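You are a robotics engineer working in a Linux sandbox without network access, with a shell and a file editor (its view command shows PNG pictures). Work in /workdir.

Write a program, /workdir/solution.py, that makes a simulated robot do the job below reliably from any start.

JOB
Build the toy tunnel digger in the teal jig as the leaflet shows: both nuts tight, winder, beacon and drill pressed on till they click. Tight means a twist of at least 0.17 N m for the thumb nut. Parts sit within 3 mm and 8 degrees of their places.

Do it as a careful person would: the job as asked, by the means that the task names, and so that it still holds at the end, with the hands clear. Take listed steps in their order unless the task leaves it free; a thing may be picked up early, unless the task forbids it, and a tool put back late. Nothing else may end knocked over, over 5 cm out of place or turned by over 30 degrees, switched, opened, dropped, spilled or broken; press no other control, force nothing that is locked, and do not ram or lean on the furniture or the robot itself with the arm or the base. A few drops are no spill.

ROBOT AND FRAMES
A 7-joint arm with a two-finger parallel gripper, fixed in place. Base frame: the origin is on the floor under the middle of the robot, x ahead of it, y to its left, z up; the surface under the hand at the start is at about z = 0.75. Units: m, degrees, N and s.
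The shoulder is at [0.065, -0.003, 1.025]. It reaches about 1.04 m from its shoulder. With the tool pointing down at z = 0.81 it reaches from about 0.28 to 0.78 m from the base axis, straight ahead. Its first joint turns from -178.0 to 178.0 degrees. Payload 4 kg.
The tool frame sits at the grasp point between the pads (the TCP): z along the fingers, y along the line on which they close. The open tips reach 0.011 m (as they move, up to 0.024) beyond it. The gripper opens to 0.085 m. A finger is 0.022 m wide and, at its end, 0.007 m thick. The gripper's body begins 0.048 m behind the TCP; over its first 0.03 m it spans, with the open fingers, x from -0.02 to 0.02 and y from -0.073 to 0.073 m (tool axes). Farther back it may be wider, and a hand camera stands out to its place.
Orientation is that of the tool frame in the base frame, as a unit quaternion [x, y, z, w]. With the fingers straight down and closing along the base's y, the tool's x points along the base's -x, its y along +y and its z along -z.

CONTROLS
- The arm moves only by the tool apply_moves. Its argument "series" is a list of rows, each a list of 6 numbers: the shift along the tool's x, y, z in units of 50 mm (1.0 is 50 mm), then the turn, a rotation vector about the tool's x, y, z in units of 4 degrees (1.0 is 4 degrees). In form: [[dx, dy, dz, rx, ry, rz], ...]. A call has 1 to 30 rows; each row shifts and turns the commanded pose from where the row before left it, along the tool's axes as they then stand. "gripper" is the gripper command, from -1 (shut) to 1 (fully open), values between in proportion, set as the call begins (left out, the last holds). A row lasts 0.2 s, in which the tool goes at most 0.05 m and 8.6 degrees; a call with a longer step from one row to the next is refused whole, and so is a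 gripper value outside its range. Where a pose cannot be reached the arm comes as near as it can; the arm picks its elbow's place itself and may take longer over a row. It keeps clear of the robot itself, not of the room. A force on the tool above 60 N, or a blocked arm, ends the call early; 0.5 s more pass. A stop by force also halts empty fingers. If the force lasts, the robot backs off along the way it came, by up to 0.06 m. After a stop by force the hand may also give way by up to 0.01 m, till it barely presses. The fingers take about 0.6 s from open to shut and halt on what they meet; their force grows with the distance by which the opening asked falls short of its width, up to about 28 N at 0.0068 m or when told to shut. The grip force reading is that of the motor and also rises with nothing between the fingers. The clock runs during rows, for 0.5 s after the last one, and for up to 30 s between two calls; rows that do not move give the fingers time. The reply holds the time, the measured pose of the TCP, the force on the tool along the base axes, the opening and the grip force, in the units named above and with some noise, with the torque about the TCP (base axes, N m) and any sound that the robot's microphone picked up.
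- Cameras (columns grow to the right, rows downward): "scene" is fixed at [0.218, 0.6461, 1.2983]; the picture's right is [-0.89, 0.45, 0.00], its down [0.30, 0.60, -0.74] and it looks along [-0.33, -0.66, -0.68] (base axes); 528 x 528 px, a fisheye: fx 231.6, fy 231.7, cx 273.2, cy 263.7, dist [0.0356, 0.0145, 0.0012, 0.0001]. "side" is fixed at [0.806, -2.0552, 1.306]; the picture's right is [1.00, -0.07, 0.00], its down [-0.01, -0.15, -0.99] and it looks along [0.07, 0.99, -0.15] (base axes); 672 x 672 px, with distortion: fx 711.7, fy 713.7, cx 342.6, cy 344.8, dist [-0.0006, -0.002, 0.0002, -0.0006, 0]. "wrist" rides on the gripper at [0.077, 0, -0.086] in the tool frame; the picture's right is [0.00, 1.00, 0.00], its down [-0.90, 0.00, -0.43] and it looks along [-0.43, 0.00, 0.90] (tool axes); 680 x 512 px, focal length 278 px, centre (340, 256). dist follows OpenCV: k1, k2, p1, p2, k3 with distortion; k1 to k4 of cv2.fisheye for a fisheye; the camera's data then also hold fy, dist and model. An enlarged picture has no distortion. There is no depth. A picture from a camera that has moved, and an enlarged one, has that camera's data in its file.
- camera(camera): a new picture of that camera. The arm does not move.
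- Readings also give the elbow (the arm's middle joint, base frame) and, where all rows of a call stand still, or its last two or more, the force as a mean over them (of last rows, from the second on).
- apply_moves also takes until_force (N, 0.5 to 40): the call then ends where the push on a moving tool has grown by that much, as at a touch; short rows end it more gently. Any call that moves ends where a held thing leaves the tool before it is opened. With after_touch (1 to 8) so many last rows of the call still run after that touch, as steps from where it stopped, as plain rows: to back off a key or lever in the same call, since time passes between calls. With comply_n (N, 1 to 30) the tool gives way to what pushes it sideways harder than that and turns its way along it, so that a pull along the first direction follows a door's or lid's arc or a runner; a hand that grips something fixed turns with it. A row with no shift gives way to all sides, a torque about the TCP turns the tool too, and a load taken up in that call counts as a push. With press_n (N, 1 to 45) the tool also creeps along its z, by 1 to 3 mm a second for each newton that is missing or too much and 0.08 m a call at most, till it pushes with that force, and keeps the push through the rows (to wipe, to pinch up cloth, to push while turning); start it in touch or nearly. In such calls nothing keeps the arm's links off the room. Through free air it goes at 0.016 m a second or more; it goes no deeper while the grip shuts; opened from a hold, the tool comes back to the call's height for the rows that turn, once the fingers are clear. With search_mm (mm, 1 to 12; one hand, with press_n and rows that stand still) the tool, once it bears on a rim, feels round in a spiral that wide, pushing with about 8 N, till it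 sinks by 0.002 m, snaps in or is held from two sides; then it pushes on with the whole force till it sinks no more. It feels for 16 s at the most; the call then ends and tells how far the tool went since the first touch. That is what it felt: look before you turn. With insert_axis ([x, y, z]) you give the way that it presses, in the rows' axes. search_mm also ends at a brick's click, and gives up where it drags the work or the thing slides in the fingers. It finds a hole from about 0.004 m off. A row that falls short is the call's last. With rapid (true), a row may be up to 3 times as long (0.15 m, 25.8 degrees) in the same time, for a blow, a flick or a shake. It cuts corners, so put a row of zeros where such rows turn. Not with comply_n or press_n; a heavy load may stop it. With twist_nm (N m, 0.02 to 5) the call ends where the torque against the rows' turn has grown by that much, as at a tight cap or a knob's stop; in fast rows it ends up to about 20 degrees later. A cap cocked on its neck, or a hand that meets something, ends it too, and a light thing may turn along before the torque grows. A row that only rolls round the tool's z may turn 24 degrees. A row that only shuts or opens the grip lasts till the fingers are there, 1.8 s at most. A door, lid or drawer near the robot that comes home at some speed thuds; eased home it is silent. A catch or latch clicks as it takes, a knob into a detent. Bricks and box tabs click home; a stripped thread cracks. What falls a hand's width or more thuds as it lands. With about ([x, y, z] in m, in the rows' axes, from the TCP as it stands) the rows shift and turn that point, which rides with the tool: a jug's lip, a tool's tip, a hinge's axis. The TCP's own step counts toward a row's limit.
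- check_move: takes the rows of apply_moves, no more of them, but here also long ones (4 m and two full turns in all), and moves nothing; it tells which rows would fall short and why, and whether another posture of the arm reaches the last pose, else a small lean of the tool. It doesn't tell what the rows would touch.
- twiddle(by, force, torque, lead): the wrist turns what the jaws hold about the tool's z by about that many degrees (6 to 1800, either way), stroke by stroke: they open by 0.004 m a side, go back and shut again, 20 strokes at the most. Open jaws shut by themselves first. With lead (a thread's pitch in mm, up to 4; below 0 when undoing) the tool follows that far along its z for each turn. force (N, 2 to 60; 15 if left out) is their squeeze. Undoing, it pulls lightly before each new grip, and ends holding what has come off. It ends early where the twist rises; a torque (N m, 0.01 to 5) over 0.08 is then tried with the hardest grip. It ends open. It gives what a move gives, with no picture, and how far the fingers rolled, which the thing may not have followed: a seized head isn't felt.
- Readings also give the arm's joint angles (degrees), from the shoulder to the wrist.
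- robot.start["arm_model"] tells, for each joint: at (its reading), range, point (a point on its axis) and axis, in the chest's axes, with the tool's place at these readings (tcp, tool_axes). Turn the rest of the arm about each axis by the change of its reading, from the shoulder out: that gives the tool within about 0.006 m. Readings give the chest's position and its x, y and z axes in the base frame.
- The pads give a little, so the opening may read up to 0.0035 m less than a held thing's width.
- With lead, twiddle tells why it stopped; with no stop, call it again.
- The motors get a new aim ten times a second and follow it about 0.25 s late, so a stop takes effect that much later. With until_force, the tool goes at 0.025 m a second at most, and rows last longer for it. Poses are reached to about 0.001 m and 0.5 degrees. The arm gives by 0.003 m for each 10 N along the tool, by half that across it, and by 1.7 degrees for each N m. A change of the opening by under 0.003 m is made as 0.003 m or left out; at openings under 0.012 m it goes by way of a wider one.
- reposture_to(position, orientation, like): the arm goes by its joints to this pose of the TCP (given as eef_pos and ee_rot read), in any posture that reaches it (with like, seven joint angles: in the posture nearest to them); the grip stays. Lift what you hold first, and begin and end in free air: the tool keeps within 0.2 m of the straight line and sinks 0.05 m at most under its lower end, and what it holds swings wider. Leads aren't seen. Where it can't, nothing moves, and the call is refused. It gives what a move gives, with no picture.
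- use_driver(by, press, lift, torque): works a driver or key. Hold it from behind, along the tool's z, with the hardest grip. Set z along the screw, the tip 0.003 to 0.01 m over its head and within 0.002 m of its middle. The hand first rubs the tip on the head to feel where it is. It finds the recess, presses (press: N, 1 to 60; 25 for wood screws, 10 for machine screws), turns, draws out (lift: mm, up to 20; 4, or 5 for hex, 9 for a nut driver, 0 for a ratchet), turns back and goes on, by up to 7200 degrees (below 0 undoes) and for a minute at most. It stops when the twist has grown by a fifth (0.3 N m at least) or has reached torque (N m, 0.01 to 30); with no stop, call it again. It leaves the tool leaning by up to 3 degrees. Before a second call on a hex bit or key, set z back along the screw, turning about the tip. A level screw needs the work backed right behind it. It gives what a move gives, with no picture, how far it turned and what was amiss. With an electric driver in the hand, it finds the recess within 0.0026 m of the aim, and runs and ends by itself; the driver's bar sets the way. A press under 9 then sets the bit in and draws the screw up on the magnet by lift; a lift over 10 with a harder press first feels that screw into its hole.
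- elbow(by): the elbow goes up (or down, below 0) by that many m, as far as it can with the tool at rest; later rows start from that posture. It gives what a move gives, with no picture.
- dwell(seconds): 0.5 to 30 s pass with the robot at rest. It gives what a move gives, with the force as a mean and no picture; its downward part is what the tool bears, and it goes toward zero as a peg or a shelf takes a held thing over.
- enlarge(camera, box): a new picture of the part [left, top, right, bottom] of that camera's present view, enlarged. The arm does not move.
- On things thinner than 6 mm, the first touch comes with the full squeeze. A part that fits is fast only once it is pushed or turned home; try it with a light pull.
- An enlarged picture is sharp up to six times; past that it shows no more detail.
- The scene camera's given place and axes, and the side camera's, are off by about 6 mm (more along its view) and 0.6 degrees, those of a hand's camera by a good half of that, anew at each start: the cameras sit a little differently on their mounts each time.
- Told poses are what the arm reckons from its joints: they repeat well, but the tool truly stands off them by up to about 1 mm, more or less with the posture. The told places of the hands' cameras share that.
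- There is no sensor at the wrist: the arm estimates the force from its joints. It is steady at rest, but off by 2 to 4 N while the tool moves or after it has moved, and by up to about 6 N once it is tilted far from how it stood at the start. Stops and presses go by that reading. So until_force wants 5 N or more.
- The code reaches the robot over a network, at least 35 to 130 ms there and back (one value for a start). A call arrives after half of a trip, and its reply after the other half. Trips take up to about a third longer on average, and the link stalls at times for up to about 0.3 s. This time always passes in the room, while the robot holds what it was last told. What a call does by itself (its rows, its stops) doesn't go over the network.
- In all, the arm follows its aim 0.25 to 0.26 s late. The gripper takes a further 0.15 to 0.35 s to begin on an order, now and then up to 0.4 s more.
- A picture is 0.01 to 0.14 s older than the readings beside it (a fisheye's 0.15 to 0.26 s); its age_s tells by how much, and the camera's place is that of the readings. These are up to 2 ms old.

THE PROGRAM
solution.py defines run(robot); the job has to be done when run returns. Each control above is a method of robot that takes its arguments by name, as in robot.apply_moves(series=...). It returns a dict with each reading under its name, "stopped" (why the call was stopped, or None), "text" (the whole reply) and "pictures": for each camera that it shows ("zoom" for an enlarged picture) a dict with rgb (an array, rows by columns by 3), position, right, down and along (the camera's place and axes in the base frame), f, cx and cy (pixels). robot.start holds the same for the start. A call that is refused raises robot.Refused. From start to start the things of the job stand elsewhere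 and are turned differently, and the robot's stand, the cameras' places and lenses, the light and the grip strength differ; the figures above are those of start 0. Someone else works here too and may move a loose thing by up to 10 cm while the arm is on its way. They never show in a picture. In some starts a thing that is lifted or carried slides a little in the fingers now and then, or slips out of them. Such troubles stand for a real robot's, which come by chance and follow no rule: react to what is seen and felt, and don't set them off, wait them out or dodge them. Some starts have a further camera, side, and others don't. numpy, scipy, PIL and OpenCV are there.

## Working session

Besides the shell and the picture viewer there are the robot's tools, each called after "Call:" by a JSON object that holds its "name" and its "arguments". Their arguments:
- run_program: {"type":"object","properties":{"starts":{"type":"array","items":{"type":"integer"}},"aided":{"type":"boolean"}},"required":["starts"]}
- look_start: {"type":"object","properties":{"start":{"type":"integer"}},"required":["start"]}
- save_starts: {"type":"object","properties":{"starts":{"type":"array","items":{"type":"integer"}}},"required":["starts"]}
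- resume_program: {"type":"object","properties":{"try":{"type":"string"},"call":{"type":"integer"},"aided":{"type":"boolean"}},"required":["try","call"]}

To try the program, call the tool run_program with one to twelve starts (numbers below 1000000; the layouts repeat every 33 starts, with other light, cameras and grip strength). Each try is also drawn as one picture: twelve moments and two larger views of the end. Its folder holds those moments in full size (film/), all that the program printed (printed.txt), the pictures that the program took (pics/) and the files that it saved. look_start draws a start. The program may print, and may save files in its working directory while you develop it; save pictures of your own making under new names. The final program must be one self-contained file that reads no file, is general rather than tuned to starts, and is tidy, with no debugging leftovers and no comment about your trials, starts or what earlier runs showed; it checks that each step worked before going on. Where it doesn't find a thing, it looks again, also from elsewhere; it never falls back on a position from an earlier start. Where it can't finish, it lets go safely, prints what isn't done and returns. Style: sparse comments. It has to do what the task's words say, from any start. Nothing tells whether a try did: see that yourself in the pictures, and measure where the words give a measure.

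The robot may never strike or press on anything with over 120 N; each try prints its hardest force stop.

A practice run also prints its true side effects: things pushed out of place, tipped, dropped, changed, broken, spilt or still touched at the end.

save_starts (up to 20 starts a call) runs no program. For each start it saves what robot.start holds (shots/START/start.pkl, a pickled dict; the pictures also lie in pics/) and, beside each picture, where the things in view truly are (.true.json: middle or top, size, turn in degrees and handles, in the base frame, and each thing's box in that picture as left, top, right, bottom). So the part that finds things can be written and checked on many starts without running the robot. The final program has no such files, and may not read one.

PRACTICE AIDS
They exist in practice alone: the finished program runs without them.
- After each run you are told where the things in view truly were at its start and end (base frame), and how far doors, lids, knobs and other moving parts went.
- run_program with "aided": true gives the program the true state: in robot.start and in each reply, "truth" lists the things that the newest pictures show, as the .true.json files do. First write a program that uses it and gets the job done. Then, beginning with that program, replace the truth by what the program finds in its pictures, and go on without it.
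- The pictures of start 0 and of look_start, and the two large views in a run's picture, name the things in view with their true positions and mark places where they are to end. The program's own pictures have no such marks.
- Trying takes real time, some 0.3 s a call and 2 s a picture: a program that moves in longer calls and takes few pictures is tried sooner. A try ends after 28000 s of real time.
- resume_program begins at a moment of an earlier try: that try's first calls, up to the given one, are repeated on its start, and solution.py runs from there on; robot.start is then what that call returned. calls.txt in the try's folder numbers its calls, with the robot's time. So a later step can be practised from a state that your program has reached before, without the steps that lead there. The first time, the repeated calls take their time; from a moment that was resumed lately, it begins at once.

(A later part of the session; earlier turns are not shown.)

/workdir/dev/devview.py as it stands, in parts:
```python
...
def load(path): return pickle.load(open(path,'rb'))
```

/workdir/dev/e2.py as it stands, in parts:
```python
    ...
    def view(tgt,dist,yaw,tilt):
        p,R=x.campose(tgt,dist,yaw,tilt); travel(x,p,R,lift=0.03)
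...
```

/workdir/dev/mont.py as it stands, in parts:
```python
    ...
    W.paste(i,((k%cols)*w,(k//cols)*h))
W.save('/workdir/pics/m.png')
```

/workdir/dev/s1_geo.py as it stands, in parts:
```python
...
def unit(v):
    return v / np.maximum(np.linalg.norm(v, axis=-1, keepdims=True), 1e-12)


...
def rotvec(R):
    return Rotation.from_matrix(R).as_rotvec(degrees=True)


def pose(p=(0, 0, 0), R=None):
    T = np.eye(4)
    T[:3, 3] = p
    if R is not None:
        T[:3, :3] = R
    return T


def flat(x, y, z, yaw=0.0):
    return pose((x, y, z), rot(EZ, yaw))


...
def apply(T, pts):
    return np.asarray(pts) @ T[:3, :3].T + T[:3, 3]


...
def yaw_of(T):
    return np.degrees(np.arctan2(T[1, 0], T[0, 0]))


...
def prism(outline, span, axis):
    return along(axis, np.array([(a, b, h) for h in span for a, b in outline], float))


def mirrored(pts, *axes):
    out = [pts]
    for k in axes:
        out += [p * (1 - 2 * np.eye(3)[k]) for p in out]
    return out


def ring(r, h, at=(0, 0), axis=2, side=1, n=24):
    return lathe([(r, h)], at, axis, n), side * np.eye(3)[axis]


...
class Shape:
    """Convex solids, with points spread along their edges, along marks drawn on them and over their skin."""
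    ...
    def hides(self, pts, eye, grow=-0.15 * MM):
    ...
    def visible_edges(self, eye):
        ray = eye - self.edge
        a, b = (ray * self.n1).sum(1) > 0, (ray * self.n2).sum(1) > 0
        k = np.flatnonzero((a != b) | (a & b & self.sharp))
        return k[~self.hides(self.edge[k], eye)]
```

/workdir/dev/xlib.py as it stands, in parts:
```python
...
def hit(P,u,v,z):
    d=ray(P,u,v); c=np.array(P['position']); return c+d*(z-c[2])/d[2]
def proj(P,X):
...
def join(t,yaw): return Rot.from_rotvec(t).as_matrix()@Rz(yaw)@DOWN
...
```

```bash
cd /workdir/dev; cat > s3_vision.py <<'E'


# ---------------------------------------------------------------- pictures

TOLD_MOUNT = pose((0.0769, 0, -0.0865), np.array([[0, -0.90277, -0.43013], [1, 0, 0], [0, -0.43013, 0.90277]]))


def nudge(T, d, about):
    """T shifted by d[:3] and turned by d[3:] (radians) about a point."""
    R = Rotation.from_rotvec(d[3:]).as_matrix()
    return pose(about + R @ (T[:3, 3] - about) + d[:3], R @ T[:3, :3])


class View:
    """A wrist camera picture with the tool's pose; the lens sits at eye.mount in the tool frame."""

    def __init__(self, picture, eye, width):
        axes = np.array([picture['right'], picture['down'], picture['along']], float).T
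        self.tool = pose(picture['position'], Rotation.from_matrix(axes).as_matrix()) @ inv(TOLD_MOUNT)
        self.eye, self.width = eye, width
        self.f, self.centre = picture['f'], np.array([picture['cx'], picture['cy']]) - 0.5
        self.rgb = np.asarray(picture['rgb'], np.float32)
        self.size = np.array(self.rgb.shape[1::-1])
        self.cache = {}

    @property
    def cam(self):
        return self.tool @ self.eye.mount

    def project(self, pts):
        q = apply(inv(self.cam), pts)
        return self.centre + self.f * q[..., :2] / np.maximum(q[..., 2:], 1e-3)

    def inside(self, px, border=3):
        return ((px >= border) & (px <= self.size - 1 - border)).all(-1)

    def scale(self, point):
        """Pixels per metre at a point."""
        return self.f / max(apply(inv(self.cam), point)[2], 0.03)

    def on_level(self, px, z):
        ray = np.concatenate([(px - self.centre) / self.f, np.ones_like(px[..., :1])], -1) @ self.cam[:3, :3].T
        return self.cam[:3, 3] + ray * (z - self.cam[2, 3]) / np.minimum(ray[..., 2:], -1e-3)

    def smooth(self, sigma):
        if sigma not in self.cache:
            self.cache[sigma] = cv2.GaussianBlur(self.rgb, (0, 0), sigma)
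        return self.cache[sigma]

    def grain(self):
        if 'grain' not in self.cache:
            self.cache['grain'] = np.median(np.abs(self.rgb - self.smooth(1.0))[::3, ::3]) + 0.25
        return self.cache['grain']

    def directions(self, blur):
        """Edge directions as complex numbers of twice their angle, of length near 1 on any clear edge."""
        blur = 2.0 ** (np.round(2 * np.log2(max(blur, 0.5))) / 2)
        if ('dir', blur) not in self.cache:
            sigma = max(0.8, blur / 2)
            img = self.smooth(sigma)
            gx, gy = cv2.Sobel(img, -1, 1, 0, scale=0.125), cv2.Sobel(img, -1, 0, 1, scale=0.125)
            xx, yy, xy = [cv2.transform(g, np.ones((1, 3))) for g in (gx * gx, gy * gy, gx * gy)]
            floor = (1.5 * self.grain() / sigma ** 1.5 + (0.3 + 0.012 * cv2.transform(img, np.ones((1, 3)) / 3)) / sigma) ** 2
            field = cv2.GaussianBlur(np.dstack([xx - yy, 2 * xy]) / (xx + yy + floor)[..., None], (0, 0), blur)
            self.cache['dir', blur] = field[..., 0] + 1j * field[..., 1]
        return self.cache['dir', blur]

    def hidden(self, pts, others=()):
        out = np.zeros(len(pts), bool)
        for shape, T in [(hand_shape(self.width), self.tool), *others]:
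            back = inv(T)
            out |= shape.hides(apply(back, pts), apply(back, self.cam[:3, 3]), 0.4 * MM)
        return out

    def edges(self, shape, T, others=(), most=500):
        """Points on the shape's edges that should show, with their places and normals in the picture."""
        k = shape.visible_edges(apply(inv(T), self.cam[:3, 3]))
        k = k[self.inside(self.project(apply(T, shape.edge[k])))]
        k = k[~self.hidden(apply(T, shape.edge[k]), others)]
        k = k[np.linspace(0, len(k) - 1, min(most, len(k))).astype(int)]
        pts = apply(T, shape.edge[k])
        px = self.project(pts)
        run = unit(self.project(pts + 1e-4 * shape.tangent[k] @ T[:3, :3].T) - px)
        return k, pts, px, np.c_[-run[:, 1], run[:, 0]]

    def offsets(self, px, normal, reach):
        """How far along each normal the clearest nearby edge lies, in pixels, and how clear it is (0 to 1)."""
        step = max(1.0, reach / 8)
        s = np.arange(-int(reach / step) - 2, int(reach / step) + 3) * step
        img = self.smooth(0.7 * 2.0 ** np.round(np.log2(step)))
        run = np.c_[normal[:, 1], -normal[:, 0]]
        lines = [(px + run * t * step)[:, None] + normal[:, None] * s[:, None] for t in (-2, -1, 0, 1, 2)]
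        strip = np.mean([cv2.remap(img, l.astype(np.float32), None, cv2.INTER_LINEAR, borderMode=cv2.BORDER_REPLICATE)
                         for l in lines], 0)
        rise = np.linalg.norm(strip[:, 2:] - strip[:, :-2], axis=2) / 2
        floor = 1.5 * self.grain() / step + 0.5 + 0.015 * strip[:, 2:-2].mean(2)
        mid = rise[:, 1:-1]
        clear = mid ** 2 / (mid ** 2 + floor ** 2) * (mid >= rise[:, 2:]) * (mid >= rise[:, :-2])
        i = np.argmax(clear * mid ** 0.3 * np.exp(-(s[2:-2] / reach) ** 2), axis=1)
        rows = np.arange(len(px))
        a, b, c = rise[rows, i], rise[rows, i + 1], rise[rows, i + 2]
        return s[i + 2] + step * np.clip((a - c) / (2 * np.minimum(a - 2 * b + c, -1e-6)), -0.5, 0.5), clear[rows, i]

    def measure(self, shape, T, reach, others=()):
        """Edge points, the direction in which each is measured, its miss in metres and its weight."""
        k, pts, px, normal = self.edges(shape, T, others)
        if len(k) < 3:
            return k[:0], pts[:0], pts[:0], np.zeros(0), np.zeros(0)
        scale = self.scale(pts.mean(0))
        reach = max(reach * scale, 2.0)
        miss, clear = self.offsets(px, normal, reach)
        q = apply(inv(self.cam), pts)
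        way = np.c_[normal, -(normal * q[:, :2]).sum(1) / q[:, 2]] @ self.cam[:3, :3].T
        return k, pts, way, miss * q[:, 2] / self.f, clear * np.clip(1 - (miss / reach) ** 2, 0, 1) ** 2
E
cat > s2_models.py <<'E'


def finger_reach(width):
    return (np.sqrt(57.15 ** 2 - (width / MM / 2 - 5.5) ** 2) - 32.6) * MM


def make_hand(width):
    y, z = width / MM / 2, finger_reach(width) / MM
    finger = [prism([(y, z), (y + 7, z), (y + 10, z - 12), (y + 15, z - 38), (y, z - 38)], (-11, 11), 0),
              prism([(y + 5, z - 36), (y + 20, z - 36), (y + 33, z - 52), (y + 33, z - 64), (50, -100), (20, -100)], (-14, 14), 0),
              prism([(y + 4, z - 42), (y + 10, z - 38), (y + 19, z - 44), (20, -86), (6, -86)], (-19.5, 19.5), 0)]
    body = [box((-20, 20), (-37, 37), (-80, -48)), rod(45, (-330, -72), n=12), box((30, 100), (-28, 28), (-135, -92))]
    return Shape([('black', p) for part in finger for p in mirrored(part, 1)] + [('black', p) for p in body], pitch=3, skin=4)


HANDS = {}


def hand_shape(width):
    key = int(round(width / MM))
    if key not in HANDS:
        HANDS[key] = make_hand(key * MM)
    return HANDS[key]
E
cat > dv.py <<'E'
import pickle,glob,os,sys
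for _f in ('s1_geo','s2_models','s3_vision'): exec(open(f'/workdir/dev/{_f}.py').read())
class Eye: 
    def __init__(s,m=None): s.mount=TOLD_MOUNT.copy() if m is None else m
def draw(view,items,gamma=0.7,res=None):
    im=(255*(view.rgb/255)**gamma).astype('u1').copy()
    for i,(shape,T) in enumerate(items):
        k,pts,px,n=view.edges(shape,T,[o for j,o in enumerate(items) if j!=i],most=5000)
        for p,q in zip(px,n):
            t=np.array([q[1],-q[0]])*1.5
            cv2.line(im,tuple(np.round((p-t)*16).astype(int)),tuple(np.round((p+t)*16).astype(int)),(255,0,255),1,cv2.LINE_AA,4)
    return im
def sheet(ims,cols,path='/workdir/pics/m.png',flip=True,scale=1):
    ims=[i[::-1,::-1] if flip else i for i in ims]
    while len(ims)%cols: ims.append(ims[0]*0)
    W=np.vstack([np.hstack(ims[i:i+cols]) for i in range(0,len(ims),cols)])
    if scale!=1: W=cv2.resize(W,None,fx=scale,fy=scale,interpolation=cv2.INTER_AREA)
    cv2.imwrite(path,W[...,::-1])
def nodes(spec): return np.vstack([p for c,p in spec[0]]+[p for p,n in spec[1]])*MM
def bundle(make,par,T,views,groups,eye,free_mount=False,dof=(0,1,2,5),reaches=(4,3,2,1.5,1,.7,.5,.4,.4),fixed=(),sig=(0.5e-3,0.1),others=(),psig=2.0,zsig=1.0):
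    """dev: fit dimensions, pose, mount and a small error for every group of views"""
    par=dict(par); names=[k for k in par if k not in fixed]; G=sorted(set(groups)); acc=np.zeros((len(G),6)); p0=dict(par); z0=T[2,3]
    for reach in reaches:
        spec=make(**par); shape=Shape(*spec); N0=nodes(spec); D=[]
        for k in names:
            dn=(nodes(make(**{**par,k:par[k]+0.01}))-N0)/0.01; i,j,t=shape.ends; D.append((dn[i]*(1-t)+dn[j]*t)@T[:3,:3].T)
        n=12+len(names)+6*len(G); H=np.zeros((n,n)); b=np.zeros(n); rs=[]
        for v,g in zip(views,groups):
            k,pts,way,miss,w=v.measure(shape,T,reach*MM,others)
            if not len(k): continue
            J=np.zeros((len(k),n)); J[:,:3]=way; J[:,3:6]=np.cross(pts-T[:3,3],way)
            Rt=v.tool[:3,:3]; c=v.cam[:3,3]
            J[:,6:9]=-way@Rt; J[:,9:12]=-np.cross(pts-c,way)@Rt
            for a,d in enumerate(D): J[:,12+a]=(d[k]*way).sum(1)
            o=12+len(names)+6*G.index(g); J[:,o:o+3]=-way; J[:,o+3:o+6]=-np.cross(pts-c,way)
            w=w/(0.3e-3)**2*(0.3 if v.f<300 else 1); H+=J.T@(J*w[:,None]); b+=J.T@(w*miss); rs.append(miss[w>0.3*w.max()])
        pr=np.zeros(n); pr[:6]=1e14; pr[list(dof)]=1; pr[6:12]=1 if free_mount else 1e14; pr[12:12+len(names)]=1/psig**2
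        b[12:12+len(names)]-=np.array([par[k]-p0[k] for k in names])/psig**2
        if 2 in dof: pr[2]=1/(zsig*MM)**2; b[2]-=pr[2]*(T[2,3]-z0)
        pv=np.tile([1/sig[0]**2]*3+[1/np.radians(sig[1])**2]*3,len(G)); pr[12+len(names):]=pv; b[12+len(names):]-=pv*acc.ravel()
        d=np.linalg.solve(H+np.diag(pr),b); T=nudge(T,d[:6],T[:3,3]); eye.mount=nudge(eye.mount,d[6:12],eye.mount[:3,3])
        for a,k in enumerate(names): par[k]+=d[12+a]
        dv=d[12+len(names):].reshape(-1,6); acc+=dv
        for v,g in zip(views,groups): v.tool=nudge(v.tool,dv[G.index(g)],v.cam[:3,3])
    sd=np.sqrt(np.diag(np.linalg.inv(H+np.diag(pr))))
    print('rms mm',np.sqrt(np.mean(np.concatenate(rs)**2)).round(6)*1000,'pose',T[:3,3].round(4),round(yaw_of(T),2))
    print(', '.join(f'{k}={par[k]:.2f}({sd[12+a]:.2f})' for a,k in enumerate(names)))
    print('view err mm',[list((a[:3]*1000).round(1).tolist()) for a in acc])
    return par,T,shape
def views6(pat,eye,run='006_start8'):
    fs=sorted(glob.glob(f'/workdir/runs/{run}/{pat}.pkl'))
    return [View(pickle.load(open(f,'rb')),eye,0.085) for f in fs],[os.path.basename(f)[:-4].rstrip('abcf') for f in fs]
E
cat > m_jig.py <<'E'
from dv import *
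def jig(px=115,py=55,ph=8,bx=95,by=24,bh=26,ex=95.8,et=5,ey=20,eh=38,sx=25,sy=28.8,st=7,sh=36,c=2.5,ch=3,cs=2.5,chs=3):
    S=[('grey',box((-px,px),(-py,py),(0,ph))),('teal',box((-bx,bx),(-by,by),(ph,bh)))]
    S+=[('teal',p) for p in mirrored(prism([(ph,ex),(eh-ch,ex),(eh,ex+c),(eh,ex+et),(ph,ex+et)],(-ey,ey),1),0)]
    S+=[('teal',p) for p in mirrored(prism([(sy,ph),(sy,sh-chs),(sy+cs,sh),(sy+st,sh),(sy+st,ph)],(-sx,sx),0),1)]
    return S,[]
import inspect
def defaults(f): return {k:float(v.default) for k,v in inspect.signature(f).parameters.items()}
if __name__=='__main__':
    eye=Eye(); V,G=views6('jig*',eye)
    T=flat(0.399,0.483,0.75,-45.2); par=defaults(jig)
    par,T,shape=bundle(jig,par,T,V,G,eye,True,fixed=list(par),reaches=(6,5,4,3,3,2,2),sig=(0.1e-3,0.02))
    par,T,shape=bundle(jig,par,T,V,G,eye,True,reaches=(2,1.5,1,1,.7,.5,.4,.4),zsig=0.01)
    print((eye.mount[:3,3]-TOLD_MOUNT[:3,3])*1000,rotvec(eye.mount[:3,:3]@TOLD_MOUNT[:3,:3].T))
    pickle.dump(eye.mount,open('mount6.pkl','wb'))
    sheet([draw(V[i],[(shape,T)]) for i in (3,4,6,18,19,20)],3)
E
time python3 m_jig.py
```

```text
rms mm 0.408 pose [0.399  0.4835 0.7515] -44.97

view err mm [[0.1, -0.2, 0.7], [-0.4, 0.0, 0.5], [0.2, -0.2, -0.3], [0.2, 0.1, 0.3], [-0.1, -0.0, -0.1], [-0.3, 0.2, -0.6], [0.2, 0.0, -0.5]]
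rms mm 0.244 pose [0.3988 0.4834 0.7515] -45.03
px=113.16(0.93), py=53.67(0.44), ph=9.88(0.11), bx=93.98(0.78), by=23.72(0.20), bh=27.78(0.24), ex=95.00(0.78), et=4.10(0.05), ey=19.70(0.16), eh=39.64(0.33), sx=24.60(0.20), sy=28.64(0.24), st=6.96(0.06), sh=36.69(0.31), c=2.69(0.26), ch=3.24(0.14), cs=2.02(0.03), chs=3.47(0.17)
view err mm [[-0.4, 0.2, -0.3], [0.5, -0.4, 0.0], [-0.3, 0.0, 0.3], [0.4, 0.4, -0.5], [-0.2, -0.4, 0.2], [-0.1, 0.3, 0.3], [0.1, -0.1, 0.5]]
[-4.45909244  2.90851288  6.60120842] [-0.07609585  0.07789017  0.27901506]
real	0m3.381s
user	0m5.613s
sys	0m0.492s
```

View /workdir/pics/m.png

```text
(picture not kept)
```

```bash
cd /workdir/dev; cat > m_big.py <<'E'
from m_jig import *
def chassis(L=95,W=28,t=3,H=30,fl=3,ar=-63,af=72,sw=3.6,sb=8,sc=2,s1=-82,s2=0,s3=32,sr=3,sh=69,br=5.5,bh=18,ph=33,c1=58,c2=87,ct=1.5,cw=12,cb=34,ch=43,cg=4.5,mx=-40,ma=19,mb=17,mh=8,tip=1.3):
    k='black'
    S=[(k,box((-L,L),(-W,W),(0,fl)))]
    S+=[(k,p) for p in mirrored(box((L-t,L),(-W+t,W-t),(fl,H)),0)]
    for a,b,ca,cb_ in ((-L,ar-sw,1e-3,sc),(ar+sw,af-sw,sc,sc),(af+sw,L,sc,1e-3)):
        S+=[(k,p) for p in mirrored(prism([(sb,a),(H-ca*1.3,a),(H,a+ca),(H,b-cb_),(H-cb_*1.3,b),(sb,b)],(W-t,W),1),1)]
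    S+=[(k,p) for p in mirrored(box((-L,L),(W-t,W),(fl,sb)),1)]
    for x,h in ((s1,sh),(s2,sh),(s3,ph)):
        S+=[(k,rod(br,(fl,bh),(x,0))),('steel',rod(sr,(bh,h),(x,0),tip=tip))]
    for x in (c1,c2):
        S+=[(k,box((x-ct,x+ct),(-cw,cw),(fl,cb)))]+[(k,p) for p in mirrored(prism([(cg,cb),(cg,ch-3),(cg+2,ch),(cw,ch),(cw,cb)],(x-ct,x+ct),0),1)]
    S+=[(k,box((mx+s*ma,mx+s*(ma+2.4)),(-12,12),(fl,mh))) for s in (-1,1)]+[(k,box((mx-12,mx+12),(s*mb,s*(mb+2.4)),(fl,mh))) for s in (-1,1)]
    return S,[]
def shell(L=95,W=28,H=26,pz=40,px=19,py=18.5,pr=4,tip=1.2,fx=56,fo=17.5,fi=13,fh=31,h1=-82,h2=-40,h3=0,r1=4,r2=4.5,nw=6,nh=12):
    k='yellow'
    S=[(k,box((-L,L),(-W,W),(nh,H)))]+[(k,p) for p in mirrored(box((-L,L),(nw,W),(0,nh)),1)]+[(k,box((-L,-L+3),(-nw,nw),(0,nh)))]
    S+=[(k,p) for p in mirrored(rod(pr,(H,pz),(px,py),tip=tip),1)]
    S+=[(k,box((fx+s*fi,fx+s*fo),(-fo,fo),(H,fh))) for s in (-1,1)]+[(k,box((fx-fi,fx+fi),(s*fi,s*fo),(H,fh))) for s in (-1,1)]
    return S,[ring(r1,H,(h1,0)),ring(r2,H,(h2,0)),ring(r1,H,(h3,0))]
if __name__=='__main__':
    eye=Eye(pickle.load(open('mount6.pkl','rb'))); V,G=views6('jig*',eye)
    par=dict(px=114.4,py=54.3,ph=10,bx=95,by=24,bh=28,ex=96,et=4.1,ey=20,eh=40,sx=25,sy=29,st=7,sh=37,c=2.7,ch=3.2,cs=2,chs=3.5)
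    par,T,shape=bundle(jig,par,flat(.3988,.4834,.751,-45),V,G,eye,True,reaches=(2,1.5,1,1,.7,.5,.4,.4),zsig=5,fixed=['ex','ph'])
    print((eye.mount[:3,3]-TOLD_MOUNT[:3,3])*1000,rotvec(eye.mount[:3,:3]@TOLD_MOUNT[:3,:3].T))
    pickle.dump(eye.mount,open('mount6b.pkl','wb'))
    V,G=views6('cha*',eye); par=defaults(chassis)
    par,T,shape=bundle(chassis,par,flat(.239,.674,.7505,-43),V,G,eye,fixed=list(par),reaches=(3,2,2,1.5))
    par,T,shape=bundle(chassis,par,T,V,G,eye,reaches=(3,3,2.5,2,2,1.5,1,1,.7,.5,.4,.4),zsig=.3,psig=4)
    ims=[draw(V[i],[(shape,T)],.5) for i in (8,9,10,12,14,21)]
    V,G=views6('she*',eye); par=defaults(shell)
    par,T,shape=bundle(shell,par,flat(.758,.341,.7505,-102),V,G,eye,fixed=list(par),reaches=(3,2,2,1.5))
    par,T,shape=bundle(shell,par,T,V,G,eye,reaches=(3,3,2.5,2,2,1.5,1,1,.7,.5,.4,.4),zsig=.3,psig=4)
    ims+=[draw(V[i],[(shape,T)]) for i in (0,2,10)]
    sheet(ims,3)
E
time python3 m_big.py
```

```text
rms mm 0.244 pose [0.3988 0.4837 0.7503] -44.91
px=114.47(0.06), py=54.15(0.03), bx=94.81(0.05), by=23.91(0.01), bh=28.19(0.03), et=3.89(0.05), ey=19.87(0.02), eh=40.27(0.04), sx=24.80(0.02), sy=28.88(0.02), st=7.02(0.03), sh=37.21(0.04), c=2.51(0.29), ch=3.30(0.15), cs=2.04(0.03), chs=3.54(0.15)
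view err mm [[0.1, 0.1, 0.2], [0.1, 0.0, 0.4], [-0.4, -0.2, -0.0], [0.2, 0.5, -0.1], [-0.4, -0.6, 0.1], [-0.2, 0.2, -0.3], [0.6, -0.1, -0.2]]
[-3.50918362  2.28341216  5.55728162] [-0.16910148  0.07188     0.13716119]
rms mm 0.5109999999999999 pose [0.2361 0.6711 0.7504] -43.0

view err mm [[0.8, 0.1, 1.2], [0.3, -1.3, -4.3], [0.9, 1.8, -0.1], [0.8, 0.3, -1.0], [-2.4, -2.2, 0.5], [-0.2, 1.3, 3.8]]
rms mm 0.29100000000000004 pose [0.2365 0.6717 0.7507] -43.24
L=94.86(0.10), W=27.83(0.03), t=2.86(0.01), H=29.57(0.08), fl=0.09(0.08), ar=-64.40(0.09), af=71.84(0.10), sw=2.08(0.05), sb=10.17(0.08), sc=2.39(0.13), s1=-82.11(0.10), s2=0.08(0.04), s3=33.05(0.06), sr=2.97(0.02), sh=69.64(0.39), br=5.47(0.02), bh=19.73(0.10), ph=36.76(0.41), c1=57.62(0.07), c2=86.56(0.10), ct=1.48(0.02), cw=11.93(0.03), cb=33.52(0.10), ch=41.51(0.11), cg=4.50(0.05), mx=-39.91(0.05), ma=18.79(0.03), mb=16.59(0.03), mh=10.52(0.09), tip=2.11(0.42)
view err mm [[0.4, 1.0, -0.7], [0.1, 0.8, 2.3], [-1.2, -2.0, 0.5], [0.5, 0.8, 0.3], [0.6, 0.9, -1.2], [-0.4, -1.5, -2.0]]
rms mm 0.296 pose [0.758  0.3409 0.7503] -102.05

view err mm [[0.3, -0.3, 0.0], [-0.2, -0.1, -0.1], [-0.1, 0.4, 0.1]]
rms mm 0.179 pose [0.7582 0.3409 0.7504] -102.08
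L=95.21(0.15), W=28.00(0.04), H=25.26(0.06), pz=40.07(0.35), px=19.11(0.06), py=18.53(0.04), pr=3.96(0.02), tip=1.93(0.40), fx=56.29(0.10), fo=17.69(0.03), fi=13.21(0.03), fh=31.17(0.07), h1=-82.28(0.15), h2=-40.14(0.08), h3=0.06(0.07), r1=3.79(0.03), r2=4.57(0.03), nw=6.40(0.12), nh=10.77(0.05)
view err mm [[0.2, 0.2, -0.0], [0.2, -0.3, 0.1], [-0.4, 0.1, -0.4]]
real	0m13.638s
user	0m25.532s
sys	0m0.737s
```

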